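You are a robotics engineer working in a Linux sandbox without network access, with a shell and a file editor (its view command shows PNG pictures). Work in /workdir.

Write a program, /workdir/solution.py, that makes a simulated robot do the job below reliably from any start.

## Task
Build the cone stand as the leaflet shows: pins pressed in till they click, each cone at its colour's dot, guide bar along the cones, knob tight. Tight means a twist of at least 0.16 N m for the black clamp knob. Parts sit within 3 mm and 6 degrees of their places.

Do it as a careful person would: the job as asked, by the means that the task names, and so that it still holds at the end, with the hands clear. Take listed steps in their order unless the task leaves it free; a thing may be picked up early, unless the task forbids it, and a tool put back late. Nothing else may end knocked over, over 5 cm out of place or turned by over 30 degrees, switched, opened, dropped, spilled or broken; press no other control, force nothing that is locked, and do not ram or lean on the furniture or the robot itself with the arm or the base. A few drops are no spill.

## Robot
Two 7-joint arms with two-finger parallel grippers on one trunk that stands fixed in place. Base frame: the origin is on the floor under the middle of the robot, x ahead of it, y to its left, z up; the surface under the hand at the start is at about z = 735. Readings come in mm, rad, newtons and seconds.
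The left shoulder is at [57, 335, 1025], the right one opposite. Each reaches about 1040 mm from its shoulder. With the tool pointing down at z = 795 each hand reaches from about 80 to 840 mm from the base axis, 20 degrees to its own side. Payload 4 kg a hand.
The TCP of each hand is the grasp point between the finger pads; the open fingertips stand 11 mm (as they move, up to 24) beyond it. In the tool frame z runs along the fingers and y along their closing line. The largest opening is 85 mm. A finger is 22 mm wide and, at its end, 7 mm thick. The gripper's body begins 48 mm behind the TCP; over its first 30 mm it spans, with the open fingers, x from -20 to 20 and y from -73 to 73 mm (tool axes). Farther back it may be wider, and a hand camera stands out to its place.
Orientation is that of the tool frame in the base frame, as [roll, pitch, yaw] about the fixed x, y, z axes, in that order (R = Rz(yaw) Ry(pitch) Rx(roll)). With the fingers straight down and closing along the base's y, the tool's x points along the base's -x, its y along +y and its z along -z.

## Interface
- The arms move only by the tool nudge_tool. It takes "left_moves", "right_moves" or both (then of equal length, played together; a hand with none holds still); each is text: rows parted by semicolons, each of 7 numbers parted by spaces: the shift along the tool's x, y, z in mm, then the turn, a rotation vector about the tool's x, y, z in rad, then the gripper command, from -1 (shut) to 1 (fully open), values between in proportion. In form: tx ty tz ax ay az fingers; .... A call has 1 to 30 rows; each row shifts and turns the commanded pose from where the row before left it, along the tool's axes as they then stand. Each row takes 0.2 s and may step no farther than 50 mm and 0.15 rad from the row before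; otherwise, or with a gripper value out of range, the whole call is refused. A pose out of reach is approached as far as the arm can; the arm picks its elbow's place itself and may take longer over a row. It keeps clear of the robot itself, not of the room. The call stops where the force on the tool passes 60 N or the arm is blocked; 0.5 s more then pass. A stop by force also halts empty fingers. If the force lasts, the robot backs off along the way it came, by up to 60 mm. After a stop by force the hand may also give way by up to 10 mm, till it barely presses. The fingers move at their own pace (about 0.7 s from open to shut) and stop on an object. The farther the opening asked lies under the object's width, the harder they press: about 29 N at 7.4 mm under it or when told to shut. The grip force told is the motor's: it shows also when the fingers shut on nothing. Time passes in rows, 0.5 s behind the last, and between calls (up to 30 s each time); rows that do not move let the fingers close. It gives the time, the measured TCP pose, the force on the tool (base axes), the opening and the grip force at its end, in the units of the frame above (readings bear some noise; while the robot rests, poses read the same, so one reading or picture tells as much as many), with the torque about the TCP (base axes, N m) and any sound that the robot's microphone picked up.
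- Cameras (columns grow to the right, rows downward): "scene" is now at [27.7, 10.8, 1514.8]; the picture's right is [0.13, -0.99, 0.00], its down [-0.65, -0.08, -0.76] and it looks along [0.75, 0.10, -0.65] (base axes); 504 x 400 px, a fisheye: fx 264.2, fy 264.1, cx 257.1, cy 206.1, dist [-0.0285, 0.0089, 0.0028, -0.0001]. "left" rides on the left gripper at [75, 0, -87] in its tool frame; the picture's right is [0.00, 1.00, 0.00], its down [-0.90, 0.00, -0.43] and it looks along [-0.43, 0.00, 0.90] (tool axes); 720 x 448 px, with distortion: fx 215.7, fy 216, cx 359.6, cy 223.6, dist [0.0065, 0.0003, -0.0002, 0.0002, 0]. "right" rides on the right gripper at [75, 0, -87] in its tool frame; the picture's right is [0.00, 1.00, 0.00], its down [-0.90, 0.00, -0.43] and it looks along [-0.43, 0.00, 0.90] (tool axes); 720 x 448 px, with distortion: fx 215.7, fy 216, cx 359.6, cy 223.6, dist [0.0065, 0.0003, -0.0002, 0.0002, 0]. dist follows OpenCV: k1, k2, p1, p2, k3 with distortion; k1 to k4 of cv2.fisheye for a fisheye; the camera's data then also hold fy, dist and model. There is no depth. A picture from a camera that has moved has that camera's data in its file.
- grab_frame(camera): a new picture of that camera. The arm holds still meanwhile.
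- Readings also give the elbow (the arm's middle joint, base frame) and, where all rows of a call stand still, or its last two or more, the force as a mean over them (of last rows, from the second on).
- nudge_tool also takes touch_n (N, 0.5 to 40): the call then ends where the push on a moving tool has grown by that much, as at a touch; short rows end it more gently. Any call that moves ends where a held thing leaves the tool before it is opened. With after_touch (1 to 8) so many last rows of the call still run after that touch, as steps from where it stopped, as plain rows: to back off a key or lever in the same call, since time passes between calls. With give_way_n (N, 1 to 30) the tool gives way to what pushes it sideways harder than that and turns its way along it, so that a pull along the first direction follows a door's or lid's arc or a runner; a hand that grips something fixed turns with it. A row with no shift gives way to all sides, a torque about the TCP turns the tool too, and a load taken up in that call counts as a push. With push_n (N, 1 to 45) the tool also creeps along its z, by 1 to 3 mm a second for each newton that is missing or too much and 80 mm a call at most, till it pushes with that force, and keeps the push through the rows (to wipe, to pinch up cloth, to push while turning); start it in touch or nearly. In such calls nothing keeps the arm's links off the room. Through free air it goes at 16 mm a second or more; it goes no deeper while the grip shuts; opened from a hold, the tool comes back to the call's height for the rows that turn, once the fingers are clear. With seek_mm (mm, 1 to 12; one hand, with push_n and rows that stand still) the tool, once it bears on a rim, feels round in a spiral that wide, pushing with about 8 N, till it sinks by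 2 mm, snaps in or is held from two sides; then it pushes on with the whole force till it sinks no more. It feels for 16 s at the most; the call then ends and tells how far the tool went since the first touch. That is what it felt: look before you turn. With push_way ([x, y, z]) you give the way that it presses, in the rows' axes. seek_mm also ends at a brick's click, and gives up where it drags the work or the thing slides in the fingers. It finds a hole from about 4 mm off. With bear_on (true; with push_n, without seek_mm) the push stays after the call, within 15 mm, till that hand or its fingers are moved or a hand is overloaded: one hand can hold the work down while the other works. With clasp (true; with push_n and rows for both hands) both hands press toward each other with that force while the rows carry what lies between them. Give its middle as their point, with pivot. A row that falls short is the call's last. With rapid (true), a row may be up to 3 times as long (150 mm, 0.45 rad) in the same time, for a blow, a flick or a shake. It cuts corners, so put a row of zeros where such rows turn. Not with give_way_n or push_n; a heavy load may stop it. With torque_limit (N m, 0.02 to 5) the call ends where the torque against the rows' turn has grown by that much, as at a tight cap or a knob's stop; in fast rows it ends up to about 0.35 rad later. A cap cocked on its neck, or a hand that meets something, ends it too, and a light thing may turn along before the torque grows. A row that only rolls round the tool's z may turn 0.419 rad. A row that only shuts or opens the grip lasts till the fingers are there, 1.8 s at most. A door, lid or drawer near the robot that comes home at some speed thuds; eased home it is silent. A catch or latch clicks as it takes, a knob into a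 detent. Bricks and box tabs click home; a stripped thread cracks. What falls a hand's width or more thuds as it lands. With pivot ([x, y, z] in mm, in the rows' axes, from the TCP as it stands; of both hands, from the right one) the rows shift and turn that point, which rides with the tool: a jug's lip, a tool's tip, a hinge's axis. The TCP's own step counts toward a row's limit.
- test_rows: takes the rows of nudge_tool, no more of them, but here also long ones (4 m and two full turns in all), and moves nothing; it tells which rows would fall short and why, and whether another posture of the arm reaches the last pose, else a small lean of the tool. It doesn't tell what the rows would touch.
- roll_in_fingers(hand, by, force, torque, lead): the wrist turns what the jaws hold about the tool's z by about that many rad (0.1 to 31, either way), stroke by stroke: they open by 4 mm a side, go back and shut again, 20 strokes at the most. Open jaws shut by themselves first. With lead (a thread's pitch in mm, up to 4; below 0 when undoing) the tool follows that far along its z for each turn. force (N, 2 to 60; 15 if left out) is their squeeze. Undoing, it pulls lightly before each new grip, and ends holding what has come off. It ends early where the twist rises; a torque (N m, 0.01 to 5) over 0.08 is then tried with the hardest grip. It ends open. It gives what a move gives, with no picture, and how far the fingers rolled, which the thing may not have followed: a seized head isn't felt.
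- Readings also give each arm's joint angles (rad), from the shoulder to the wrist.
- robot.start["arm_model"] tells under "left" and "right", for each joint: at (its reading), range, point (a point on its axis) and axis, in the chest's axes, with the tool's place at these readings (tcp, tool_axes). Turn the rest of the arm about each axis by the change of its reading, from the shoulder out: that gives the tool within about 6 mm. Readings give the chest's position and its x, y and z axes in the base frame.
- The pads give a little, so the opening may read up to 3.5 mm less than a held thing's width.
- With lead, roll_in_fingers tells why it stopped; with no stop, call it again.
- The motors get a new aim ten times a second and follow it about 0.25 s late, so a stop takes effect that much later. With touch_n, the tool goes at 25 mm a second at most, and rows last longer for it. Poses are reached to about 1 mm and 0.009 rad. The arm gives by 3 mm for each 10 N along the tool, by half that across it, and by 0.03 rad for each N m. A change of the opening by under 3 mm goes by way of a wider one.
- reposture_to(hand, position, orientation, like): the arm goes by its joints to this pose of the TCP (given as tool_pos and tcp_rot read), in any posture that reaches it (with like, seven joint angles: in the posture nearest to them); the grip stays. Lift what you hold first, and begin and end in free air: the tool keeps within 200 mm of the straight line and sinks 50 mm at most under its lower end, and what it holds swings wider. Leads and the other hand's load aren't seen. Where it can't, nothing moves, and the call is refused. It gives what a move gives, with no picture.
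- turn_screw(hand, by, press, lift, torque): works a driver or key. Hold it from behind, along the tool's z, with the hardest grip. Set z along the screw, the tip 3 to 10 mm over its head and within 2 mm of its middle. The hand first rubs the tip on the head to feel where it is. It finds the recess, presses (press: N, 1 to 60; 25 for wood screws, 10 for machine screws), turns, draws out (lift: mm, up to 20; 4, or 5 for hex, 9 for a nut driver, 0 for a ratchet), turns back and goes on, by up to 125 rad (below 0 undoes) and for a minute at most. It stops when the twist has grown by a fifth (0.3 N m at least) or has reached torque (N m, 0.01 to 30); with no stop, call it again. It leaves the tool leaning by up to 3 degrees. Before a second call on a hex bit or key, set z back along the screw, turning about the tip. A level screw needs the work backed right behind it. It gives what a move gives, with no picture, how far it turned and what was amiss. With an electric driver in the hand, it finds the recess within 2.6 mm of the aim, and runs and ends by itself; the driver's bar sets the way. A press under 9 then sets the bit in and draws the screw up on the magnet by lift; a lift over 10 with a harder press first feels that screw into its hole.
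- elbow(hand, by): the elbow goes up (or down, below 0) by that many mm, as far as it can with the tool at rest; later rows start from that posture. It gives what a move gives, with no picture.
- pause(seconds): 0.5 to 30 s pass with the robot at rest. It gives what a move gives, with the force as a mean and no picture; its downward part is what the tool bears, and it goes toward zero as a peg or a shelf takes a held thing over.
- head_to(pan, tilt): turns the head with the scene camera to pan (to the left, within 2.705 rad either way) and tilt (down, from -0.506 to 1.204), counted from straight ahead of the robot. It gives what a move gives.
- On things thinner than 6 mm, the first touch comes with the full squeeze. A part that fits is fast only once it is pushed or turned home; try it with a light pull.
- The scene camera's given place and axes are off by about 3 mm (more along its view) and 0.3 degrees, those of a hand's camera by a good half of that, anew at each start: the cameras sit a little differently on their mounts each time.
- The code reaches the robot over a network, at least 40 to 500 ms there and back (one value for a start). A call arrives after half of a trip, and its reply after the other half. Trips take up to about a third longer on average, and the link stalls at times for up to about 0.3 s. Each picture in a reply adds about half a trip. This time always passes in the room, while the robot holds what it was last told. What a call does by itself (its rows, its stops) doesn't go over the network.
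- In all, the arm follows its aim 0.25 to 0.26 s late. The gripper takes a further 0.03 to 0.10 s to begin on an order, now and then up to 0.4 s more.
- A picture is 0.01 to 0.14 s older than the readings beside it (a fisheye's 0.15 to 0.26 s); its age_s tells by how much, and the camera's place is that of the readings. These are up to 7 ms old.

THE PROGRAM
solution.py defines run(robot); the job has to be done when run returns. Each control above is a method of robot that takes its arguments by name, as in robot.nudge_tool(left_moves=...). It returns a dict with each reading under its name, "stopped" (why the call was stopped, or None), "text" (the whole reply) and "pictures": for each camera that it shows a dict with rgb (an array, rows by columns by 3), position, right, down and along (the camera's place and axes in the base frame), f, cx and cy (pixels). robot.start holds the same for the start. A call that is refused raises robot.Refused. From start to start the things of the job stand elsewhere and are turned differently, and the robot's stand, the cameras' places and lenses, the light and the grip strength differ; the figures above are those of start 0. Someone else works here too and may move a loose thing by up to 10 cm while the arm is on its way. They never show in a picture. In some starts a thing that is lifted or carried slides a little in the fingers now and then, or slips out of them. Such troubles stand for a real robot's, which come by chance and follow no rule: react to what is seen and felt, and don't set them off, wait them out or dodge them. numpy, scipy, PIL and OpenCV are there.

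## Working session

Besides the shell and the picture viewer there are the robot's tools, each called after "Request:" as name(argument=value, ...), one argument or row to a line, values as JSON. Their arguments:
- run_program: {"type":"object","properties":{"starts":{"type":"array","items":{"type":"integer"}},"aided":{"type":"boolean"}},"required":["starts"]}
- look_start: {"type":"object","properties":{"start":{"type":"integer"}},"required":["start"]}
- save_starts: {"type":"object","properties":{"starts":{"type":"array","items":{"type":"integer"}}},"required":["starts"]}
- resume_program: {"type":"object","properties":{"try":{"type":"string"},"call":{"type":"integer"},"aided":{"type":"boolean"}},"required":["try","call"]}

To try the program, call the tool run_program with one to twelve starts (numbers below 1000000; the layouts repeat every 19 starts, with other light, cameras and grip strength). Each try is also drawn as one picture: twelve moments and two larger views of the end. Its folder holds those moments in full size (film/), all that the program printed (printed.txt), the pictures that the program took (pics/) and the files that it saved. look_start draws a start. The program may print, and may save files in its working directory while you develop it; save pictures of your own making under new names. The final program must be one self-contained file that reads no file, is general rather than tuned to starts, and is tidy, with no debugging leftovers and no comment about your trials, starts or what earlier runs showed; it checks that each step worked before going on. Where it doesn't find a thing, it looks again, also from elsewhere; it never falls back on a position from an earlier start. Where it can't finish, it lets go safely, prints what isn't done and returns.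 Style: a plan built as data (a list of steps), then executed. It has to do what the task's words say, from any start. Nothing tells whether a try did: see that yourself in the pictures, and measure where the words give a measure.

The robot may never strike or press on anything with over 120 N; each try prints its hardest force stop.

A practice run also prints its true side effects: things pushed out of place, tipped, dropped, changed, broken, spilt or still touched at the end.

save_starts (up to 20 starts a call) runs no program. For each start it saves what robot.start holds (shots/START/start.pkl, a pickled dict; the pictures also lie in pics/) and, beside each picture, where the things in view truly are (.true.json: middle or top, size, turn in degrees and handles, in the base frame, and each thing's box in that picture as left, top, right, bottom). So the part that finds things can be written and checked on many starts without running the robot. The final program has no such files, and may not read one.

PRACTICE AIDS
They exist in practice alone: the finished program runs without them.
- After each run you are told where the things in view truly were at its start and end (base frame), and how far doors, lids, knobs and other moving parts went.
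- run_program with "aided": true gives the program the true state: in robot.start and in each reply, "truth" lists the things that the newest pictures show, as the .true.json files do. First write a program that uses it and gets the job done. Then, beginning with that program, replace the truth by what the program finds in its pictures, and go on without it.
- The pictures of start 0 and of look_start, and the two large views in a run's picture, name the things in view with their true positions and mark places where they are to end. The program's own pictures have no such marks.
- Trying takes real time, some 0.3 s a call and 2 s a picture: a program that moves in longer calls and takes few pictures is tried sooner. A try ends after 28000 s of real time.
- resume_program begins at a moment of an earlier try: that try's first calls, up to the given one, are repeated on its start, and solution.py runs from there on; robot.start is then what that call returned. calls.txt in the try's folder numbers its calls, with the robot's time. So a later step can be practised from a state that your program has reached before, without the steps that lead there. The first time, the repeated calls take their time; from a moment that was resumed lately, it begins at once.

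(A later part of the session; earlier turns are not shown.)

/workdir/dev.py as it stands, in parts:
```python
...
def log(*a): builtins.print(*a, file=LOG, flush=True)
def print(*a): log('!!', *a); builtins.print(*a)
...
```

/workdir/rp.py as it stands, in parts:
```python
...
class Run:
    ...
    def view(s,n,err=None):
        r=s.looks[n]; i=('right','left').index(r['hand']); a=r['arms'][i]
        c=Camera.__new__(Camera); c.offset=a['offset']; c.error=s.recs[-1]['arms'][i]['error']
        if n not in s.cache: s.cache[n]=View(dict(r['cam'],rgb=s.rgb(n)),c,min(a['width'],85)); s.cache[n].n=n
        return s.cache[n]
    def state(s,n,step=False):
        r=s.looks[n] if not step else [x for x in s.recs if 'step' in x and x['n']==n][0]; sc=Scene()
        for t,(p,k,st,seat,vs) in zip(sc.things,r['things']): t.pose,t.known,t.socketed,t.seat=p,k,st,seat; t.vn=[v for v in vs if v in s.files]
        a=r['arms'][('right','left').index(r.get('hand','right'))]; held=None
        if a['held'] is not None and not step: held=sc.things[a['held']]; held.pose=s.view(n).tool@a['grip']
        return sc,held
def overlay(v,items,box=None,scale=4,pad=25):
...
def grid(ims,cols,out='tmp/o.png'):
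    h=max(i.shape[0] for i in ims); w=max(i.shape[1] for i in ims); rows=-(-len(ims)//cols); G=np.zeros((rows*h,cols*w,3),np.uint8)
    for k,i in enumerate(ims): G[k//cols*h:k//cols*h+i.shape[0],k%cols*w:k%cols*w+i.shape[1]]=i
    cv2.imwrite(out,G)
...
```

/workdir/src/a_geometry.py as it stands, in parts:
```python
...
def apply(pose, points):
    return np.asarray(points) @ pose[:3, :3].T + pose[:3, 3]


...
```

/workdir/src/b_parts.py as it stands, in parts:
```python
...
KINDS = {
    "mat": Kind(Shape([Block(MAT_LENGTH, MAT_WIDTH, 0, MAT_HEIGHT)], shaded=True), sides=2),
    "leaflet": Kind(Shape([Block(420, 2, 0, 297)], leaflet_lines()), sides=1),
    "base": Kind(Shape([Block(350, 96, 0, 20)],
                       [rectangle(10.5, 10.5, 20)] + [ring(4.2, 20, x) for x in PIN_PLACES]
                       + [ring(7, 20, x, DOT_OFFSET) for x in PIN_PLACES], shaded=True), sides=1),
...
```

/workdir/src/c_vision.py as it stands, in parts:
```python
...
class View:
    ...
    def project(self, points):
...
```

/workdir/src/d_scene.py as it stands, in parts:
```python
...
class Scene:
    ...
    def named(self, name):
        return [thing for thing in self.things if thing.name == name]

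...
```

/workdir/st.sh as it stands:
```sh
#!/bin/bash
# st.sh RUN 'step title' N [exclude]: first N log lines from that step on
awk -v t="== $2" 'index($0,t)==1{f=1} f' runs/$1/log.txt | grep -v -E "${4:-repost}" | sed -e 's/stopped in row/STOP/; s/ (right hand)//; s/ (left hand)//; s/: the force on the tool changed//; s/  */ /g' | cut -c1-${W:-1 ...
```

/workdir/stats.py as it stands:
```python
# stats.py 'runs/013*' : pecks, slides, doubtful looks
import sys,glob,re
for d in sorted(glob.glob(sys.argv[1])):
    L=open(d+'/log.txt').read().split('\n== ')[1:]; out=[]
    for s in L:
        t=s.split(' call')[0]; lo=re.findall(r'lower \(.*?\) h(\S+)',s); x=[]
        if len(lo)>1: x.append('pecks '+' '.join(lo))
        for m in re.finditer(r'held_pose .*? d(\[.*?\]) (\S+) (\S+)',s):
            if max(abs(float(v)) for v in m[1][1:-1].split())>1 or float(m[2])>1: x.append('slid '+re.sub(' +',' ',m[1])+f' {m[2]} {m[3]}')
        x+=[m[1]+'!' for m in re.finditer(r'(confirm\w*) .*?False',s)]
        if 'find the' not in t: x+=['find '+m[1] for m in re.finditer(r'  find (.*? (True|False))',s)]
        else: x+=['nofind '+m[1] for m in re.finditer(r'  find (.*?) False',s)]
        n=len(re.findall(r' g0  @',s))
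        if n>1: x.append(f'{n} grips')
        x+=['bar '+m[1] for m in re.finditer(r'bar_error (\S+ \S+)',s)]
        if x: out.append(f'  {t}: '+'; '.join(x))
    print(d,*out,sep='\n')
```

```bash
cd /workdir; cat runs/016_start50/printed.txt | tail -5; ls -la runs/016_start50 | head -20; tail -n 12 runs/016_start50/log.txt | cut -c1-200; tail -n 4 runs/016_start50/calls.txt | cut -c1-300; for r in runs/016*; do echo $r $(awk '/^== knob onto/{f=1} /^== knob tight/{f=0} f' $r/log.txt | grep -E "load|thread_took|lower \(" | head -9 | sed -E 's/ +/ /g; s/miss.*//' | tr '\n' ';' | cut -c1-200); done
```

```text
total 1676
drwxr-xr-x  4 agent agent    4096 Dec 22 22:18 .
drwxr-xr-x 58 agent agent    4096 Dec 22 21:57 ..
-rw-r--r--  1 agent agent    2968 Jan  1  1970 calls.txt
drwxr-xr-x  2 agent agent    4096 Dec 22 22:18 film
-rw-r--r--  1 agent agent 1289779 Jan  1  1970 film.png
-rw-r--r--  1 agent agent   12962 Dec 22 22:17 log.txt
drwxr-xr-x  2 agent agent    4096 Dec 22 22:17 pics
-rw-r--r--  1 agent agent       0 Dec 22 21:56 printed.txt
-rw-r--r--  1 agent agent  285125 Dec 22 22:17 rec.pkl
-rw-r--r--  1 agent agent   95490 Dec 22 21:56 solution.py
   122 +3.6 r rows15 [ 0.   0.1 30. ] g0 touch_n=22.0 @[ 591.2 -112.7  804.1] F[-2.9  0.3 17.8] w12.1/24.8  heard: snap
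   123 +0.9 r repost e[-0.1  0.  -0.1] dj0.03 j7=0.7 @[ 591.1 -112.7  804.2] F[-0.1  0.2  0.5] w12.1/24.9 
   124 +1.3 r rows2 [0. 0. 0.] g26  @[ 591.1 -112.7  804.2] F[ 0.8  0.  -0.2] w25.6/0.0 
   125 +2.4 r rows9 [ -1.9   0.1 -42.6] g26 touch_n=8.0 @[ 590.4 -113.7  847. ] F[ 0.1 -0.3 -0.4] w25.6/0.0 
== pin at -135 mm call 125 clock 308.3 real 1251
  first_move pin [410.5  57.7 786. ] 0.0 right z[ -0.  -0. -10.] x[ 5.   8.7 -0. ]
  first_move pin [410.5  57.7 786. ] 0.0 right z[ -0.  -0. -10.] x[ 5.   8.7 -0. ]
   126 +4.7 r repost e[ 0.3 -0.6  0. ] dj0.04 j7=0.7 @[ 590.5 -115.3  888.8] F[-0.3  0.6  0.5] w25.6/0.1 
   127 +2.1 r repost e[-0.8  0.6  0.6] dj0.02 j7=0.2 @[409.7  58.3 889.2] F[ 0.4  0.2 -0.3] w25.6/0.0 
   128 +1.0 r repost e[ 0.3 -0.   0. ] dj0.02 j7=0.2 @[410.8  57.7 869.2] F[-0.3 -1.   0.8] w25.6/0.1 
   129 look right
  confirm pin True [409.7  57.8 786. ] t0.0 0.45
126 313.0 s reposture_to
127 315.1 s reposture_to
128 316.1 s reposture_to
129 316.3 s grab_frame
runs/016_start50
runs/016_start51 load -0.20; lower (0, 0) h-0.2 ; load 1.20; thread_took True;
runs/016_start59 load 0.20; lower (0, 0) h1.8 ; load 1.10; thread_took True;
runs/016_start60 load -0.50; lower (0, 0) h5.1 ; load 1.10; thread_took True;
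runs/016_start61 load 0.30; lower (0, 0) h0.1 ; load 0.70; thread_took False; lower (-1, 0) h13.0 ; load 0.20; thread_took False; lower (0, -1) h0.1 ; load 0.70;
runs/016_start64 load 0.40; lower (0, 0) h1.1 ; load 2.10; thread_took True;
runs/016_start68 load 0.40; lower (0, 0) h-0.1 ; load 1.20; thread_took True;
runs/016_start73 load -0.00; lower (0, 0) h1.7 ; load 0.90; thread_took True;
runs/016_start74 load 0.50; lower (0, 0) h11.6 ; load 0.10; thread_took False; lower (-1, 0) h10.5 ; load -0.40; thread_took False; lower (0, -1) h10.9 ; load 0.20;
runs/016_start75 load -0.50; lower (0, 0) h0.8 ; load 1.20; thread_took True;
runs/016_start76 load -0.00; lower (0, 0) h1.2 ; load 0.80; thread_took True;
runs/016_start81 load 0.20; lower (0, 0) h-0.2 ; load 2.00; thread_took True;
```

```bash
cd /workdir; W=230 ./st.sh 016_start51 'knob tight' 22 ; W=230 ./st.sh 016_start68 'knob tight' 16; grep -n "roll_in" runs/016_start68/calls.txt | cut -c1-200
```

```text
== knob tight call 502 clock 1375.9 real 3459
 504 +2.8 l rows10 [ 0. 0. 37.] g45 touch_n=4.5 @[490.2 140.6 974.5] F[-0.3 0. -0.1] w43.6/0.0 
 REFUSED roll_in_fingers {'hand': 'left', 'by': 31, 'force': 15, 'torque': 0.23, 'lead': 1} the controller broke the call off; the robot may have moved
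!! knob tight: the robot refused a move: the controller broke the call off; the robot may have moved
 505 +67.2 l rows8 [ 0. 0. -37.] g45 touch_n=8.0 @[ 492.4 142.5 1010.4] F[-0.5 0.1 0.7] w44.3/0.0 
 507 +2.8 l rows10 [ 0. 0. 37.] g45 touch_n=4.5 @[489.4 140.6 975.4] F[-0.3 0.2 -0.3] w44.3/0.2 
 508 +65.2 l roll_i @[489. 139.8 974.9] F[ 0. -1.3 0. ] w46.3/0.0 fingers rolled: 16.581 strokes: 6
 509 +40.2 l roll_i @[487.8 141.6 974.9] F[-0.1 0.2 -0.1] w46.3/0.1 the twist at the wrist rose to the torque asked for fingers rolled: 5.725 strokes: 4
 510 +2.6 l rows8 [ -1.7 -3.3 -37.3] g46 touch_n=8.0 @[ 490. 140.4 1012.3] F[-0.4 -0.3 0.2] w46.3/0.0 
 511 look left
 confirm_base True [489.7 140.3 751. ] t0.0 h-89.9 ERR [-0.3 0.3 0. ] t0 h-90.0 0.81 top [487.1 138.8 958. ] t0.7 sway [-2.7 -1.6]
 confirm_seated knob True [490.1 140.3 952. ] t0.0 0.71 off [0.4 0. 0. ]
== guide bar along the cones call 511 clock 1570.1 real 4569
 516 +1.6 r rows2 [0. 0. 0.] g85 @[ 489.6 140.3 1011.2] F[0.3 0.7 0.3] w85.2/0.0 
 517 look right
 confirm_base True [490. 140. 751.] t0.0 h-90.0 ERR [-0. -0. 0.] t0 h-90.0 0.84 top [489.9 140. 952. ] t0.1 sway [-0. 0.]
 bar_error -1.8 0.4 [490.3 140.2 937. ] t0.0 h-91.8 ERR [0.3 0.2 0. ] t0 h-92.0
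 518 +2.1 r rows2 [0. 0. 0.] g70 @[ 489.6 140.3 1011.2] F[-0.1 0.1 0.3] w70.3/0.1 
 520 +2.5 r rows9 [ 0. 0. 32.2] g70 touch_n=4.5 @[490.3 40.4 955.8] F[ 0.2 0.2 -0.9] w70.3/0.1 
 521 +1.6 r rows2 [0. 0. 0.] g50 @[490.3 40.4 956.1] F[-0.3 1.7 -0.1] w50.3/0.0 
 522 +1.4 r rows2 [0. 0. 0.] g38 @[490.3 40.4 956.1] F[0.4 0.6 0.6] w37.9/0.0 
 523 +1.4 r rows2 [0. 0. 0.] g29 @[490.3 40.4 956.1] F[ 0.4 0.8 -0.5] w29.2/0.0 
== knob tight call 432 clock 1055.1 real 2839
 433 +1.5 l rows2 [0. 0. 0.] g45 @[ 286.5 492. 1035.1] F[ 0.4 0. -0.4] w45.1/0.0 
 438 +3.3 l rows10 [ 0. 0. 37.] g45 touch_n=4.5 @[497.6 22.7 975.6] F[1. 0.1 0.6] w45.1/0.1 
 REFUSED roll_in_fingers {'hand': 'left', 'by': 31, 'force': 15, 'torque': 0.23, 'lead': 1} the controller broke the call off; the robot may have moved
!! knob tight: the robot refused a move: the controller broke the call off; the robot may have moved
 439 +66.7 l rows8 [ 0. 0. -37.] g45 touch_n=8.0 @[ 498. 23.1 1010.2] F[ 0.3 0.2 -0.3] w44.3/0.2 
 444 +2.5 r rows10 [ 0. 0. 37.] g45 touch_n=4.5 @[496.7 23.5 974.4] F[-0.1 0.1 0.1] w44.5/0.1 
 445 +64.3 r roll_i @[495.5 22. 974.1] F[-0.7 0.3 -0.5] w46.1/0.1 fingers rolled: 15.882 strokes: 6
 446 +50.8 r roll_i @[495.9 22.9 974.1] F[0.2 0.1 0.3] w46.9/0.1 the twist at the wrist rose to the torque asked for fingers rolled: 6.615 strokes: 5
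 447 +2.2 r rows8 [ 1.8 0. -38.2] g47 touch_n=8.0 @[ 496.8 23.8 1013.8] F[-0.2 0.6 -0.2] w46.9/0.0 
 448 look right
 confirm_base True [498.3 22.3 751. ] t0.0 h-90.5 ERR [0.3 0.3 0. ] t0 h-90.0 0.75 top [497.5 22.7 958. ] t0.3 sway [-0.8 0.4]
 confirm_seated knob True [497.8 22.7 952. ] t0.0 0.51 off [-0.5 0.4 0. ]
== guide bar along the cones call 448 clock 1279.0 real 4061
 450 +1.3 r rows2 [0. 0. 0.] g85 @[ 497.9 22.6 1011.3] F[-0.3 -0.2 -0.1] w85.4/0.2 
 451 look right
445:445 1226.0 s roll_in_fingers
446:446 1276.8 s roll_in_fingers
```

```bash
cd /workdir; free -m; cat /sys/fs/cgroup/memory.max /sys/fs/cgroup/memory.peak /sys/fs/cgroup/memory.events 2>&1; dmesg 2>&1 | tail -5; nproc; W=170 ./st.sh 016_start61 'knob onto' 75 | sed -n '12,75p'
```

```text
               total        used        free      shared  buff/cache   available
Mem:            3984         345        3677          13         172        3639
Swap:              0           0           0
cat: /sys/fs/cgroup/memory.max: No such file or directory
cat: /sys/fs/cgroup/memory.peak: No such file or directory
cat: /sys/fs/cgroup/memory.events: No such file or directory
bash: line 143: dmesg: command not found
2
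 406 +2.2 r rows8 [ 0. 0. -37.] g0 touch_n=8.0 @[ 413.5 -472.1 804. ] F[ 0.1 -0.8 -0.3] w30.4/42.7 
 410 look right
 held_pose knob d[0. 0. 0.] 0.0 0.59>0.59 [ 641.2 -109.6 983.6] t0.1
 confirm_base True [ 640.7 -109.6 751. ] t0.0 h-89.9 ERR [0.7 0.4 0. ] t0 h-90.0 0.77 top [ 640.5 -110.4 937. ] t0.4 h-89.9 ERR [-0.5 -0.4 -0. ] t0 h-90.0 sway [-0.2 -0.9
 412 +3.6 r pause @[ 641.1 -110.2 1001.6] F[-0.5 0.1 -0.3] w30.4/42.9 
 load 0.30
 413 +2.6 r rows11 [-0.1 0. 38. ] g0 touch_n=4.5 @[ 640.9 -110.3 975.6] F[ 0.1 -0.5 0.2] w30.4/42.6 STOP 11: the force on the tool change
 lower (0, 0) h0.1 miss [0.2 0.3]
 414 +1.0 r rows2 [ 0. -0. -5.] g0 touch_n=4.5 @[ 640.7 -110.5 979.3] F[ 0.2 0.4 -1.1] w30.4/42.9 
 415 +3.6 r pause @[ 640.7 -110.5 979.3] F[ 0.3 -0.7 -0.7] w30.4/43.2 
 load 0.70
 thread_took False
 416 +1.5 r rows5 [ -0.1 0.3 -20.9] g0 touch_n=8.0 @[ 640.3 -110.4 1000.6] F[ 0.5 0.1 -2.1] w30.4/42.4 
 417 +1.8 r rows11 [-1.3 0.1 38. ] g0 touch_n=4.5 @[ 639.3 -110.4 988.5] F[1. 0. 0.] w30.4/42.2 STOP 6
 lower (-1, 0) h13.0 miss [-1.4 0.2]
 418 +1.0 r rows2 [ 0. 0. -5.] g0 touch_n=4.5 @[ 639.3 -110.4 993.9] F[ 0. -0.4 -1.9] w30.4/42.4 
 419 +3.5 r pause @[ 639.2 -110.5 993.7] F[ 0.3 0. -0.2] w30.4/42.6 
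 load 0.20
 thread_took False
 420 +1.0 r rows2 [ 1.3 -0.5 -8. ] g0 touch_n=8.0 @[ 640.6 -111. 1001.5] F[-0.6 -0.9 -2. ] w30.4/42.4 
 421 +2.6 r rows11 [ 0. -1.3 38. ] g0 touch_n=4.5 @[ 641.2 -109.6 975.6] F[-1. -0.8 -0.5] w30.4/42.6 STOP 10: the force on the tool change
 lower (0, -1) h0.1 miss [0.5 1. ]
 422 +1.0 r rows2 [ 0. 0. -5.] g0 touch_n=4.5 @[ 641.1 -109.6 979.7] F[-0.2 0.7 -1.6] w30.4/43.2 
 423 +3.5 r pause @[ 640.9 -109.7 979.6] F[-0.1 -0.1 -0.7] w30.4/42.6 
 load 0.70
 thread_took False
 424 +1.6 r rows5 [ 0. 1.1 -20.9] g0 touch_n=8.0 @[ 641.3 -111.3 1000.8] F[ 1. -0.5 -2.4] w30.4/43.0 
 425 +2.6 r rows11 [-0. 1.3 38. ] g0 touch_n=4.5 @[ 640.2 -110.5 975.3] F[ 0.6 -0.2 0.2] w30.4/42.9 STOP 10: the force on the tool change
 lower (0, 1) h-0.2 miss [-0.4 0.2]
 426 +0.9 r rows2 [ 0. -0. -5.] g0 touch_n=4.5 @[ 640.2 -111.5 981. ] F[ 0.3 0. -1.8] w30.4/43.0 
 427 +3.6 r pause @[ 640.3 -111.4 980.7] F[-0.3 -0.1 -1.4] w30.4/42.4 
 load 1.40
 428 +1.3 r rows4 [-0. 0.1 15. ] g0 touch_n=4.5 @[ 640.7 -110.9 975.5] F[-0.3 0.3 -1.2] w30.4/42.7 STOP 4
 thread_took True
 429 +1.2 r rows2 [0. 0. 0.] g45 @[ 640.7 -110.9 975.5] F[ 0.1 0.3 -0.6] w44.5/0.0 
 430 +1.8 r rows6 [ -0.1 -0.4 -26. ] g45 touch_n=8.0 @[ 639.9 -112.1 1000.4] F[ 0.1 -0.2 -0.1] w44.5/0.1 
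 432 look right
 confirm_base True [ 641. -109.4 751. ] t0.0 h-89.9 ERR [1. 0.6 0. ] t0 h-90.0 0.71 top [ 640.3 -110.8 937. ] t0.6 h-90.1 ERR [ 0.3 -0.8 -0. ] t0 h-90.0 sway [-0.7 -1.4]
 confirm_seated knob True [ 640.5 -110.4 958. ] t0.0 0.52 off [-0.5 -1. 0. ]
== knob tight call 432 clock 1009.3 real 2882
 434 +2.5 r rows10 [ 0. 0. 37.] g45 touch_n=4.5 @[ 640.4 -110.4 975.1] F[-0.2 0.3 0.1] w44.5/0.1 
 435 +63.5 r roll_i @[ 639.2 -109.7 973.6] F[-0.1 0.2 0.1] w46.2/0.0 fingers rolled: 15.533 strokes: 6
 436 +59.5 r roll_i @[ 640.6 -111.2 973.1] F[ 1.1 0.4 -0.3] w45.5/0.2 fingers rolled: 12.392 strokes: 5
 437 +66.6 r roll_i @[ 640.4 -110.7 972.9] F[-0.2 0.3 1.4] w45.5/0.1 the twist at the wrist rose to the torque asked for fingers rolled: 10.559 strokes: 6
 438 +2.1 r rows8 [ 0.4 -0.5 -39.4] g46 touch_n=8.0 @[ 639.9 -110. 1012. ] F[-0.4 -0.6 -0.1] w45.5/0.1 
 439 look right
 confirm_base True [ 640.6 -109.8 751. ] t0.0 h-90.1 ERR [0.6 0.2 0. ] t0 h-90.0 0.74 top [ 643.2 -109. 958. ] t0.9 sway [2.7 0.8]
 confirm_seated knob True [ 640.4 -110.3 952. ] t0.0 0.64 off [-0.2 -0.5 0. ]
== guide bar along the cones call 439 clock 1206.8 real 3983
 441 +1.4 r rows2 [0. 0. 0.] g85 @[ 640.3 -109.6 1011.3] F[ 0.2 -0.5 0.3] w85.1/0.1 
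 442 look right
 confirm_base True [ 640.1 -110. 751. ] t0.0 h-90.1 ERR [0.1 0. 0. ] t0 h-90.0 0.83 top [ 639.8 -110. 952. ] t0.1 sway [-0.3 0. ]
 bar_error -2.4 0.3 [ 640.3 -109.7 937. ] t0.0 h-92.4 ERR [0.3 0.3 0. ] t0 h-92.0
 443 +1.4 r rows2 [0. 0. 0.] g70 @[ 640.3 -109.6 1011.3] F[-0.3 -0.5 -0.5] w70.7/0.0 
 445 +2.3 r rows9 [ 0. 0. 33.] g70 touch_n=4.5 @[ 640.9 -209.9 957. ] F[0. 0.1 0.4] w70.7/0.1 
 446 +1.2 r rows2 [0. 0. 0.] g50 @[ 640.8 -209.9 956.9] F[-0.3 0. -1.2] w50.4/0.0 
 447 +1.2 r rows2 [0. 0. 0.] g38 @[ 640.8 -209.9 956.9] F[-0.5 0.6 0.1] w38.2/0.1 
 448 +1.1 r rows2 [0. 0. 0.] g29 @[ 640.8 -209.9 956.9] F[ 0.3 -0.6 -0.3] w29.3/0.0 
 449 +1.2 r rows2 [0. 0. 0.] g22 @[ 640.8 -209.9 956.9] F[ 0.4 -0.6 0.1] w21.1/0.0 
 450 +1.4 r rows2 [0. 0. 0.] g50 @[ 640.8 -209.9 956.9] F[-0.4 -0.4 0.7] w50.5/0.1 
 451 +1.9 r rows7 [ 0. 0. -33.] g50 touch_n=8.0 @[ 640.5 -210.4 989.3] F[ 0.2 1. -0.3] w50.5/0.1 
 453 +1.4 r rows2 [0. 0. 0.] g85 @[ 640. -109.5 1010.7] F[-0.3 -0.9 -0.2] w85.3/0.1 
 454 look right
 confirm_base True [ 640.1 -109.9 751. ] t0.0 h-89.9 ERR [0.1 0.1 0. ] t0 h-90.0 0.84 top [ 640. -109.9 952. ] t0.1 sway [-0.1 -0.1]
```

```bash
cd /workdir; python stats.py 'runs/016*' 2>&1 | cut -c1-330
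```

```text
runs/016_start50
  find the parts: nofind red cone; nofind pad; nofind red cone; nofind pad; nofind pad
runs/016_start51
  find the parts: nofind insert; nofind insert
  pin at -55 mm: slid [ 0. 0. -1.5] 0.0 0.32>0.45
  insert at -55 mm: slid [-0. -0. -1.5] 0.0 0.31>0.66
  red cone at its dot: slid [ 0. -0. 1.5] 0.0 0.41>0.68
  silver mast into the black one: pecks -0.3 -0.7 -0.3 -0.1 12.6 12.4 0.8 1.2 14.0 14.1 13.9 13.9 0.9 13.8 0.6; slid [-0. 0. 13.5] 0.0 0.16>0.59
  knob onto the stud: slid [-0.1 -0.5 -1.2] 2.0 0.42>0.75; find knob True; 2 grips
  guide bar along the cones: bar -1.8 0.4; bar -0.1 0.4
runs/016_start59
  insert at +55 mm: slid [ 0. 0. -1.5] 0.0 0.42>0.54
  insert at -55 mm: slid [ 0. 0. -1.5] 0.0 0.33>0.54
  red cone at its dot: find red cone True; 3 grips
  silver mast into the black one: slid [ 0. 0. -1.5] 0.0 0.41>0.53
  knob onto the stud: slid [ 0. -0. -1.5] 0.0 0.49>0.64
  guide bar along the cones: bar -1.7 0.6; bar -0.9 0.6
runs/016_start60
  pin at +55 mm: pecks 11.2 17.1 16.9 10.0; slid [ 0. -0. -3.] 0.0 0.37>0.52
  pin at -135 mm: pecks 9.7 15.5 15.5 15.5 10.0 9.7 15.5 15.4 9.5; slid [ 0. -0. 1.5] 0.0 0.30>0.44
  pad at -135 mm: confirm_seated!
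  green cone at its dot: slid [ -1.5 0.2 -11.6] 0.5 0.36>0.75; 3 grips
  blue cone at its dot: slid [ 0. -0. 1.5] 0.0 0.46>0.63
  knob onto the stud: slid [-1.3 -0. 5.9] 0.0 0.29>0.60; 3 grips
  guide bar along the cones: bar 0.2 0.9
runs/016_start61
  pin at -55 mm: slid [-0. 0. -1.5] 0.0 0.31>0.54
  insert at -55 mm: find blue cone False
  blue cone at its dot: find blue cone True
  knob onto the stud: pecks 0.1 13.0 0.1 -0.2
  guide bar along the cones: bar -2.4 0.3; bar -0.2 0.3
runs/016_start64
  pin at -135 mm: pecks 16.2 16.2 16.3 15.9 10.7
  red cone at its dot: slid [ 1.4 -0.3 10.3] 10.3 0.18>0.47; find red cone True; 2 grips
  yellow cone at its dot: slid [-1.5 0. 7.3] 0.0 0.35>0.72
  blue cone at its dot: find blue cone True; 3 grips
  guide bar along the cones: bar -0.7 0.3
runs/016_start68
  pad at +135 mm: find knob False
  pad at -55 mm: find pad True
  knob onto the stud: find knob True
  guide bar along the cones: bar -3.7 0.6; bar -0.5 0.4
runs/016_start73
  pin at -55 mm: pecks 9.5 15.4 8.0; slid [-0. 0. -1.5] 0.0 0.36>0.52
  pad at -55 mm: find knob True
  red cone at its dot: 2 grips
  guide bar onto the mast: 2 grips
  knob onto the stud: slid [ 0. -0. -1.5] 0.0 0.53>0.67
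  guide bar along the cones: bar -8.0 0.7; bar -1.1 0.8
runs/016_start74
  pin at -55 mm: pecks 10.8 9.6
  yellow cone at its dot: slid [-0.3 -0. 1.5] 0.0 0.56>0.69
  black mast into the base: find lower mast False; find lower mast True; 4 grips
  guide bar onto the mast: find bar True; 3 grips
  knob onto the stud: pecks 11.6 10.5 10.9 11.2 11.8 10.1 9.6 11.7 11.6 3.0 12.0 3.0 3.0 12.0 11.9 11.0 10.2 10.7 11.3 11.3 10.3 9.9 11.2 11.3 3.0 12.1 2.9 9.7 12.0 12.0 -0.2; find knob True; 2 grips
  knob tight: confirm_seated!
runs/016_start75
  pin at -55 mm: pecks 9.5 15.5 15.5 8.6; slid [ 0. -0. -1.5] 0.0 0.24>0.47
  pad at -55 mm: slid [ 0.6 0. -2.9] 0.0 0.48>0.65
  insert at -55 mm: pecks 47.8 30.3 15.2; slid [1.1 0.2 0.7] 4.3 0.47>0.75; find insert True; 3 grips
  black mast into the base: pecks 11.3 -0.1
  knob onto the stud: slid [-0. 0. -1.5] 0.0 0.56>0.69; find knob False; find knob True; find knob False; find knob True; find knob True; 2 grips
  guide bar along the cones: bar -4.0 1.6; bar 0.1 1.7
runs/016_start76
  pin at +135 mm: pecks 14.4 14.6 8.4
  pad at -135 mm: find pad True; find pad True
  green cone at its dot: slid [-1.8 0. 4.1] 0.0 0.54>0.70
  guide bar onto the mast: 2 grips
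  knob onto the stud: slid [ 0. -0. -1.5] 0.0 0.41>0.63
  guide bar along the cones: bar -4.2 0.5; bar -0.3 0.4
runs/016_start81
  knob onto the stud: slid [-0. 0. -1.5] 0.0 0.48>0.68; 2 grips
  guide bar along the cones: bar -8.2 1.2; bar -0.7 1.4
```

```bash
cd /workdir; python - <<'E'
import re,glob,numpy as np
for f in sorted(glob.glob('runs/016*/log.txt')):
    o=[]
    for h in 'rl':
        F=[float(m.group(1).split()[2]) for l in open(f) if f' {h} repost' in l and re.search(r'/0\.[012] *$',l) for m in [re.search(r'F\[([^\]]*)\]',l)]]
        o.append(f"{np.mean(F):.2f}±{np.std(F):.2f} n{len(F)}")
    print(f[5:16],*o)
E
W=200 ./st.sh 016_start75 'knob onto' 60 'repost|pause|load|thread_took' | cut -c1-160 | head -60
cat > tmp/a2.py <<'E'
from rp import *
def knobviews(run,lo,hi,cols=8):
    R=Run(run); ns=[n for n in sorted(R.looks) if lo<n<hi]; sh=KINDS['knob'].shape; ims=[]
    for n in ns:
        v=R.view(n); sc,held=R.state(n)
        nxt=[m for m in sorted(R.looks) if m>n][0]; sc2,h2=R.state(nxt)
        p=held.pose if held else R.looks[nxt]['things'][-1][0]
        if norm(p[:3,3]-v.eye)>260: p=sc.named('knob')[0].pose
        c=v.project(apply(p,[sh.middle]))[0].astype(int)
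        if not(50<c[0]<670 and 45<c[1]<400): continue
        b=(c[0]-48,c[1]-42,c[0]+48,c[1]+42)
        a=overlay(v,[],b,2); a=np.uint8(255*(a/255.)**0.7); cv2.putText(a,str(n),(2,12),0,0.45,(255,255,255))
        ims.append(np.vstack([a,overlay(v,[(sh,p)],b,2)]))
    grid(ims,cols)
E
python - <<'E'
exec(open('/workdir/tmp/a2.py').read())
knobviews('016_start74',461,632,7)
E
```

```text
016_start50 0.05±0.50 n40 0.05±0.52 n23
016_start51 -0.08±0.46 n63 0.00±0.54 n84
016_start59 0.07±0.56 n74 -0.06±0.51 n43
016_start60 -0.04±0.49 n78 -0.09±0.46 n52
016_start61 0.07±0.52 n74 0.14±0.49 n39
016_start64 -0.01±0.50 n67 -0.01±0.54 n67
016_start68 -0.01±0.46 n74 -0.08±0.50 n54
016_start73 0.00±0.54 n71 0.02±0.45 n62
016_start74 0.06±0.51 n84 0.07±0.54 n61
016_start75 0.01±0.55 n88 -0.03±0.58 n54
016_start76 -0.01±0.56 n76 0.02±0.45 n40
016_start81 -0.05±0.47 n63 -0.10±0.47 n59
== knob onto the stud call 428 clock 1067.3 real 2817
 first_move knob [ 337.1 -365.5 751. ] 33.1 right z[-7.2 0.2 -7. ] x[ 7. 0. -7.2] stage [518.2 98.4 756.2] [0.7 0.7 0. ]
 first_move knob [ 337.1 -365.5 751. ] 33.1 right z[-7.2 0.2 -7. ] x[ 7. 0. -7.2] stage [518.2 98.4 756.2] [0.7 0.7 0. ]
 429 +31.0 r rows2 [0. 0. 0.] g45 @[ 631.4 -61.8 1000.1] F[ 0.6 0. -1.1] w44.0/0.0 
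 433 look right
 find knob False [ 337.1 -365.5 751. ] t175.6 0.00
!! knob onto the stud: the knob is not where it was
 436 +1.5 r rows2 [0. 0. 0.] g85 @[ 287.3 -435.5 955.4] F[-0.1 1. -0.4] w84.8/0.0 
 437 look right
 439 look right
 441 look right
 find knob True [ 334.8 -362.8 752.2] t19.5 0.58
 first_move knob [ 334.8 -362.8 752.2] 9.3 right z[ 1. 1.6 -9.8] x[ 9.9 -0.6 0.9] stage [ 384.2 -135. 741. ] [0. 0. 1.]
 first_move knob [ 334.8 -362.8 752.2] 9.3 right z[ 1. 1.6 -9.8] x[ 9.9 -0.6 0.9] stage [ 384.2 -135. 741. ] [0. 0. 1.]
 442 +31.8 r rows2 [0. 0. 0.] g45 @[ 287.8 -296. 955.1] F[-0.1 0.4 0.1] w44.8/0.1 
 445 look right
 find knob False [ 334.8 -362.8 752.2] t19.5 0.00
!! knob onto the stud: the knob is not where it was
 448 +1.5 r rows2 [0. 0. 0.] g85 @[ 285.2 -432.6 955.2] F[-0.1 0.1 -0.4] w84.7/0.0 
 449 look right
 451 look right
 453 look right
 find knob True [ 337.1 -365.9 751.5] t11.4 0.61
 first_move knob [ 337.1 -365.9 751.5] 8.2 right z[ 0.5 -1.9 -9.8] x[ 5.1 8.5 -1.4] stage [ 384.2 -135. 741. ] [0. 0. 1.]
 first_move knob [ 337.1 -365.9 751.5] 8.2 right z[ 0.5 -1.9 -9.8] x[ 5.1 8.5 -1.4] stage [ 384.2 -135. 741. ] [0. 0. 1.]
 454 +31.8 r rows2 [0. 0. 0.] g45 @[ 285.1 -292.7 955.1] F[-0.6 0.4 0. ] w44.9/0.0 
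 457 look right
 find knob True [ 340.7 -361.2 752.9] t29.6 0.69
 confirm knob True [ 340.6 -361.2 752.9] t29.9 0.69
 first_move knob [ 340.6 -361.2 752.9] 12.6 right z[-0.9 -1.5 -9.8] x[ 9.7 2.2 -1.2] stage [ 384.2 -135. 741. ] [0. 0. 1.]
 461 look right
 confirm knob True [ 339.1 -364.8 747.9] t33.0 0.67
 first_move knob [ 339.1 -364.8 747.9] 12.5 right z[-0.4 -1.5 -9.9] x[ 9.8 2.1 -0.7] stage [ 384.2 -135. 741. ] [0. 0. 1.]
 463 look right
 confirm knob True [ 339.1 -364.9 747.8] t32.9 0.65
 first_move knob [ 339.1 -364.9 747.8] 12.5 right z[-0.4 -1.5 -9.9] x[ 9.8 2. -0.7] stage [ 384.2 -135. 741. ] [0. 0. 1.]
 465 +2.8 r rows11 [ 3. 0. 43.4] g45 touch_n=4.5 @[ 338.4 -361.9 770. ] F[ 0. -0.1 0. ] w44.9/0.0 
 466 look right
 confirm knob True [ 339. -365.1 747.5] t32.9 0.65
 467 +5.2 r rows2 [0. 0. 0.] g0 @[ 338.4 -361.9 770.1] F[-0.5 0.2 -0.3] w30.6/30.7 
 468 +2.5 r rows9 [ -2.9 6.1 -42.5] g0 touch_n=8.0 @[ 339.3 -362.2 812.7] F[-0.6 -0.4 -0.1] w30.6/31.0 
 473 look right
 held_pose knob d[0. 0. 0.] 0.0 0.57>0.57 [ 385.1 -134.5 779.3] t0.1
 confirm_base True [633.2 -61.3 751. ] t0.0 h84.3 ERR [ 0.2 0.7 -0. ] t0 h84.0 0.00 top [633.5 -61.5 937. ] t0.0 h84.1 ERR [ 0.5 0.5 -0. ] t0 h-96.0 sway [ 0.3 
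 474 +3.2 r rows18 [41.3 0. 56.5] g0 touch_n=4.5 @[ 394.9 -128.9 769.1] F[-1. 0.4 -0.6] w30.6/30.9 STOP 10: the force on the tool change
 475 +1.3 r rows2 [0. 0. 0.] g45 @[ 395. -128.9 769.2] F[-0.3 -0.4 0.5] w44.7/0.1 
 476 +2.0 r rows7 [-18. -0.1 -24.2] g45 touch_n=8.0 @[ 395.1 -128.9 799.2] F[1. 0.3 0.4] w44.7/0.0 
 478 look right
 confirm knob True [ 385.2 -134.9 750. ] t0.0 0.69
 first_move knob [ 385.2 -134.9 750. ] 0.0 right z[ 0. 0. -10.] x[8.7 5. 0. ]
 first_move knob [ 385.2 -134.9 750. ] 0.0 right z[ 0. 0. -10.] x[8.7 5. 0. ]
 483 look right
 confirm knob True [ 384.7 -135.1 750. ] t0.0 0.69
 first_move knob [ 384.7 -135.1 750. ] 0.0 right z[ 0. 0. -10.] x[8.7 5. 0. ]
 485 +2.7 r rows10 [ 0. 0. 37.] g45 touch_n=4.5 @[ 385.3 -134.9 767.6] F[-0.4 0. -0.1] w44.7/0.1 
 486 look right
 confirm knob True [ 384.5 -135.2 750. ] t0.0 0.65
 487 +4.5 r rows2 [0. 0. 0.] g0 @[ 384.8 -135. 767.4] F[ 0.3 -1.3 -0.1] w31.4/31.1 
 488 +2.3 r rows8 [ 0. 0. -37.] g0 touch_n=8.0 @[ 385.2 -135.2 804.8] F[ 0.7 -0.1 0.5] w31.1/31.2 
 492 look right
```

View /workdir/tmp/o.png

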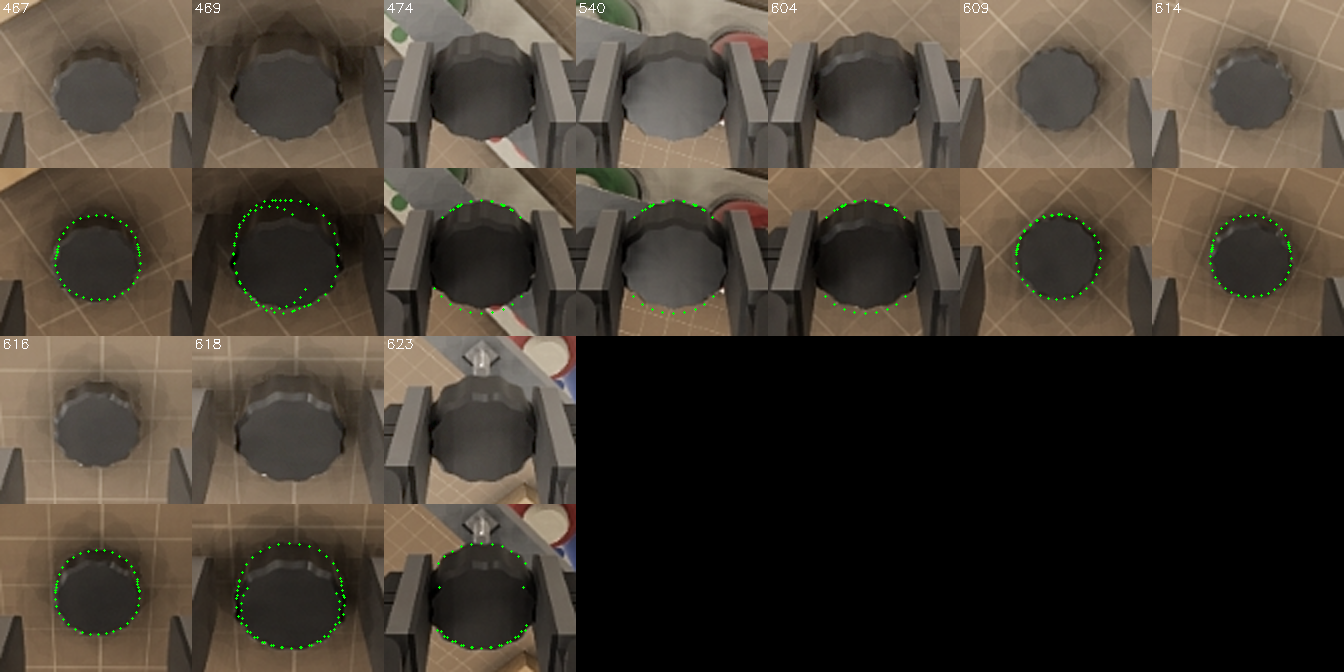

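```bash
cd /workdir; awk '/^def held_pose/{exit} {print}' src/c_vision.py; awk '/    def level\(self, z\)/,0' src/c_vision.py
```

```text
# ---------------------------------------------------------------- pictures


def sample(image, pixels):
    """The image between its pixels; zero outside."""
    shape = pixels.shape[:-1] + image.shape[2:]
    if not pixels.size:
        return np.zeros(shape, image.dtype)
    grid = pixels.reshape(pixels.shape[0], -1, 2).astype(np.float32)
    return cv2.remap(image, grid, None, cv2.INTER_LINEAR).reshape(shape)


def edge_field(image, floor):
    """For each pixel, cos and sin of twice the angle of the edge's normal, faded where it is weak."""
    gx = cv2.Scharr(image, cv2.CV_32F, 1, 0, scale=1 / 32)
    gy = cv2.Scharr(image, cv2.CV_32F, 0, 1, scale=1 / 32)
    add = np.ones((1, 3))
    xx, yy, xy = (cv2.transform(a * b, add) for a, b in ((gx, gx), (gy, gy), (gx, gy)))
    return np.dstack([xx - yy, 2 * xy]) / (xx + yy + floor ** 2)[..., None]


def doubled(normals):
    c, s = normals[..., 0], normals[..., 1]
    return np.stack([c * c - s * s, 2 * c * s], axis=-1)


def given_pose(picture):
    pose = shift(*picture["position"])
    axes = np.column_stack([picture[axis] for axis in ("right", "down", "along")])
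    pose[:3, :3] = Rotation.from_matrix(axes).as_matrix()
    return pose


class Camera:
    """How a hand camera really sits, compared with what its pictures say."""

    def __init__(self, picture, tcp):
        self.offset = tcp - (given_pose(picture) @ inv(CAMERA_MOUNT))[:3, 3]
        self.error = np.eye(4)


class View:
    """One picture of a hand camera."""

    def __init__(self, picture, camera, opening):
        self.camera = camera
        self.given = shift(*camera.offset) @ given_pose(picture)
        self.tool = self.given @ inv(CAMERA_MOUNT)
        self.focal = np.array([picture["f"], picture.get("fy", picture["f"])])
        self.centre = np.array([picture["cx"], picture["cy"]])
        self.distortion = [float(k) for k in picture.get("dist", [0] * 5)]
        self.rgb = np.ascontiguousarray(picture["rgb"], np.uint8)
        self.clear = np.zeros(self.rgb.shape[:2], np.uint8)
        self.clear[3:-3, 3:-3] = 255
        for x0, x1, outline in gripper_prisms(opening):
            self.cover(apply(self.tool, [(x, *yz) for x in (x0, x1 - 1.5) for yz in outline]))

    @property
    def pose(self):
        return self.given @ self.camera.error

    @property
    def eye(self):
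        return self.pose[:3, 3]

    def project(self, points):
        q = apply(inv(self.pose).astype(points.dtype), points)
        depth = np.maximum(q[..., 2], 1)
        x, y = np.clip(q[..., 0] / depth, -4, 4), np.clip(q[..., 1] / depth, -4, 4)
        k1, k2, p1, p2, k3 = self.distortion
        r = x * x + y * y
        gain = 1 + r * (k1 + r * (k2 + r * k3)) + 2 * p1 * y + 2 * p2 * x
        return np.stack([x * gain + p2 * r, y * gain + p1 * r], axis=-1) * self.focal + self.centre

    def cover(self, points):
        """Leave out the part of the picture that these points span."""
        hull = cv2.convexHull(np.rint(self.project(points)).astype(np.int32))
        cv2.fillConvexPoly(self.clear, hull, 0)
        cv2.polylines(self.clear, [hull], True, 0, 4)

    def shows(self, pixels):
        return sample(self.clear, pixels) == 255

    def unhidden(self, points, others):
        """Which points have none of the other things between them and the camera."""
        free = np.ones(len(points), bool)
        rays = points[:, None] + unit(self.eye - points)[:, None] * np.arange(3, 280, 6)[:, None]
        for other in others:
            near = norm(rays[:, ::4] - other.middle, axis=2).min(axis=1) < other.shape.radius + 12
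            if near.any():
                free[near] &= other.distance(rays[near]).min(axis=1) > 0.3
        return free

    def outline(self, shape, pose, others=()):
        """The points and directions of a shape's lines that show here, and their share of all."""
        points, ways = shape.outline(pose, self.eye)
        seen = self.shows(self.project(points))
        if seen.any():
            seen[seen] = self.unhidden(points[seen], others)
        return points[seen], ways[seen], seen.sum() / max(len(seen), 1)

    def across(self, points, ways):
        """The pixels of line points, and the lines' normals in the picture."""
        pixels = self.project(points)
        return pixels, unit(self.project(points + 0.2 * ways) - pixels)[..., ::-1] * (1, -1)

    def agreement(self, points, ways):
        """For each line point, from -1 to 1, how well an edge of the picture runs along it."""
        pixels, normals = self.across(points, ways)
        return (sample(filtered(self)[1], pixels) * doubled(normals)).sum(axis=-1)

    def edges_near(self, points, ways, reach):
        """For each line point: pixels to the nearest clear edge, a weight, and pixels per mm of shift."""
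        pixels, normals = self.across(points, ways)
        slopes = np.column_stack([((self.project(points + 0.1 * axis) - pixels) * normals).sum(axis=1)
                                  for axis in (X, Y, Z)]) / 0.1
        span = np.clip(reach * np.median(norm(slopes, axis=1)), 1.5, 25)
        steps = np.arange(-np.ceil(span) - 1, np.ceil(span) + 1.1, 0.5)
        track = pixels[:, None] + normals[:, None] * steps[:, None]
        along = normals[:, None, ::-1] * (1, -1)
        profile = sum(np.exp(sample(filtered(self)[0], track + k * along)) for k in (-1, 0, 1))
        profile /= profile.mean(axis=1, keepdims=True)
        rise = norm(profile[:, 2:] - profile[:, :-2], axis=2)
        before, here, after = rise[:, :-2], rise[:, 1:-1], rise[:, 2:]
        merit = (here >= before) * (here > after) * np.sqrt(here) * np.exp(-(steps[2:-2] / span) ** 2)
        best = np.arange(len(points)), merit.argmax(axis=1)
        before, here, after = before[best], here[best], after[best]
        between = np.clip(0.25 * (after - before) / (2 * here - before - after + 1e-9), -0.25, 0.25)
        weights = (merit[best] > 0) * here ** 2 / (here ** 2 + 0.05 ** 2)
        return steps[2:-2][best[1]] + between, weights, slopes


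@lru_cache(maxsize=32)
def filtered(view):
    """A view's smoothed log picture and its edge field."""
    image = np.log(cv2.GaussianBlur(view.rgb.astype(np.float32), (0, 0), 0.7) + 25)
    return image, edge_field(image, 0.035)


def has_colour(rgb, colour, saturation=None):
    """Which pixels have the colour of that thread."""
    hsv = cv2.cvtColor(np.float32(rgb).reshape(-1, 1, 3), cv2.COLOR_RGB2HSV).reshape(np.shape(rgb))
    hue, spread = HUES[colour]
    least = saturation or (0.58 if colour in ("red", "yellow") else 0.3)
    return (abs(wrapped(hsv[..., 0] - hue, 360)) < spread) & (hsv[..., 1] > least) & (hsv[..., 2] > 25)


# ---------------------------------------------------------------- fitting outlines


def freedom(shifts=(), turns=()):
    """The motions that a fit may make, each of about the size that is expected."""
    return np.array([[*v, 0, 0, 0] for v in shifts] + [[0, 0, 0, *v] for v in turns], float).T


SLIDING = freedom([10 * X, 10 * Y], [0.2 * Z])
SHIFTING = freedom([10 * X, 10 * Y, 6 * Z])
SOCKETED = freedom([1.5 * X, 1.5 * Y], [0.02 * Z])
SWAYING = freedom([0.2 * X, 0.2 * Y], [0.01 * X, 0.01 * Y, 0.03 * Z])
FREE = freedom([10 * X, 10 * Y, 6 * Z], [0.2 * X, 0.2 * Y, 0.2 * Z])


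def motion(vector):
    return shift(*vector[:3]) @ turn(vector[3:])


def robust_step(slopes, offsets, weights, made, scale):
    """Least squares that plays down stray edges and keeps the sum of all steps near zero."""
    step = np.zeros(len(made))
    for width in (4 * scale, 2 * scale, scale, scale):
        weighted = slopes.T * (weights / (1 + ((offsets - slopes @ step) / width) ** 2) ** 2)
        step = np.linalg.solve(weighted @ slopes + np.eye(len(made)), weighted @ offsets - made)
    return step


def fit(shape, pose, views, moves, others=(), reaches=(5, 3, 2, 1), pivot=None):
    """The pose near the given one in which the shape's lines lie on the pictures' edges."""
    pivot = shape.middle if pivot is None else pivot
    made = np.zeros(moves.shape[1])
    for reach in reaches:
        centre, rows = apply(pose, pivot), []
        for view in views:
            points, ways, _ = view.outline(shape, pose, others)
            if len(points) >= 6:
                offsets, weights, slopes = view.edges_near(points, ways, reach)
                slopes = np.hstack([slopes, np.cross(points - centre, slopes)]) @ moves
                rows.append((slopes, offsets, weights))
        if not rows:
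            break
        step = robust_step(*map(np.concatenate, zip(*rows)), made, 0.6 + 0.25 * reach)
        made += step
        pose = about(centre, motion(moves @ step)) @ pose
    return pose


def calibrate(camera, shape, pose, views, others):
    """Set the camera's mounting error from views of one level thing; gives that thing's pose."""
    play = freedom(2 * np.eye(3), 0.004 * np.eye(3))
    made = np.zeros(9)
    for reach in (7, 5, 4, 3, 2, 1, 1):
        centre, rows = apply(pose, shape.middle), []
        for view in views:
            points, ways, _ = view.outline(shape, pose, others)
            if len(points) >= 6:
                offsets, weights, slopes = view.edges_near(points, ways, reach)
                axes = view.pose[:3, :3]
                of_thing = np.hstack([slopes, np.cross(points - centre, slopes)]) @ SLIDING
                of_camera = -np.hstack([slopes @ axes, np.cross(points - view.eye, slopes) @ axes]) @ play
                rows.append((np.hstack([of_thing, of_camera]), offsets, weights))
        step = robust_step(*map(np.concatenate, zip(*rows)), made, 0.5 * reach)
        made += step
        pose = about(centre, motion(SLIDING @ step[:3])) @ pose
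        camera.error = camera.error @ motion(play @ step[3:])
    return pose


def match(shape, pose, views, others=()):
    """How well the pictures show the shape in that pose: near 1 if it is there, near 0 if not."""
    votes = [np.zeros(8)]
    for view in views:
        points, ways, _ = view.outline(shape, pose, others)
        if len(points):
            votes.append(view.agreement(points, ways))
    return float(np.concatenate(votes).mean())


def closeness(shape, pose, views, others=()):
    """A finer measure than the match, to choose among poses that all fit roughly."""
    votes = [np.zeros(8)]
    for view in views:
        points, ways, _ = view.outline(shape, pose, others)
        if len(points):
            offsets, weights, _ = view.edges_near(points, ways, 1)
            votes.append(weights / (1 + (offsets / 0.7) ** 2))
    return float(np.concatenate(votes).mean())


    def level(self, z):
        """The edges on which the views agree at that height."""
        if z not in self.levels:
            total, weights = 0, 0.15
            for view, pixels, weight in self.from_above(z):
                total += edge_field(sample(filtered(view)[0], pixels), 0.04) * weight[..., None]
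                weights += weight
            self.levels[z] = cv2.split(cv2.GaussianBlur(total / weights[..., None], (0, 0), 0.7))
        return self.levels[z]

    def peaks(self, score, count, apart):
        size = 2 * int(apart / self.cell) + 1
        rows, columns = np.nonzero((score == cv2.dilate(score, np.ones((size, size)))) & (score > 0))
        order = np.argsort(-score[rows, columns])[:count]
        return list(zip(rows[order], columns[order]))

    def by_outline(self, shape, poses, count, allowed):
        """The best places for a shape that has one of the given poses but for a level shift."""
        height, width = self.grid.shape[:2]
        best, which = np.zeros((height, width), np.float32), np.zeros((height, width), int)
        for index, pose in enumerate(poses):
            points, ways = shape.outline(pose, apply(pose, shape.middle) + 2000 * Z)
            level = abs(ways[:, 2]) < 0.7
            points, normals = points[level], doubled(unit(ways[level, 1::-1] * (1, -1)))
            score = np.zeros_like(best)
            for point, normal in zip(points, normals):
                i, j = np.rint(point[1::-1] / self.cell).astype(int)
                if abs(i) < height and abs(j) < width:
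                    target = score[max(-i, 0):height - max(i, 0), max(-j, 0):width - max(j, 0)]
                    for part, factor in zip(self.level(4 * round(point[2] / 4)), normal):
                        source = part[max(i, 0):height + min(i, 0), max(j, 0):width + min(j, 0)]
                        cv2.scaleAdd(source, factor / len(points), target, target)
            which[score > best] = index
            np.maximum(best, score, best)
        return [shift(*self.grid[at]) @ poses[which[at]]
                for at in self.peaks(best * allowed, count, 7)]

    def by_colour(self, colour, z, count, allowed):
        """Points at that height where the views agree on a patch of the colour."""
        total, weights = 0, 0.15
        for view, pixels, weight in self.from_above(z):
            total += has_colour(sample(view.rgb, pixels), colour) * np.sqrt(weight)
            weights += np.sqrt(weight)
        score = cv2.GaussianBlur(np.float32(total / weights) ** 2, (0, 0), 15 / self.cell)
        return [self.grid[at] + Z * z for at in self.peaks((score - 0.1) * allowed, count, 40)]


def resting(kind, degrees, floor, step=None):
    """Poses of a part that rests with that tilt on a level floor, its middle over the origin."""
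    pose = turn(X * degrees * DEG) @ shift(*-kind.shape.middle)
    pose = shift(z=floor - apply(pose, kind.shape.points)[:, 2].min()) @ pose
    sides = kind.sides if degrees % 180 == 0 else 1
    if sides == 0:
        return [pose]
    step = step or min(12 * DEG, 4 / kind.shape.radius)
    return [turn(Z * angle) @ pose for angle in np.arange(0, 2 * np.pi / sides, step)]
```

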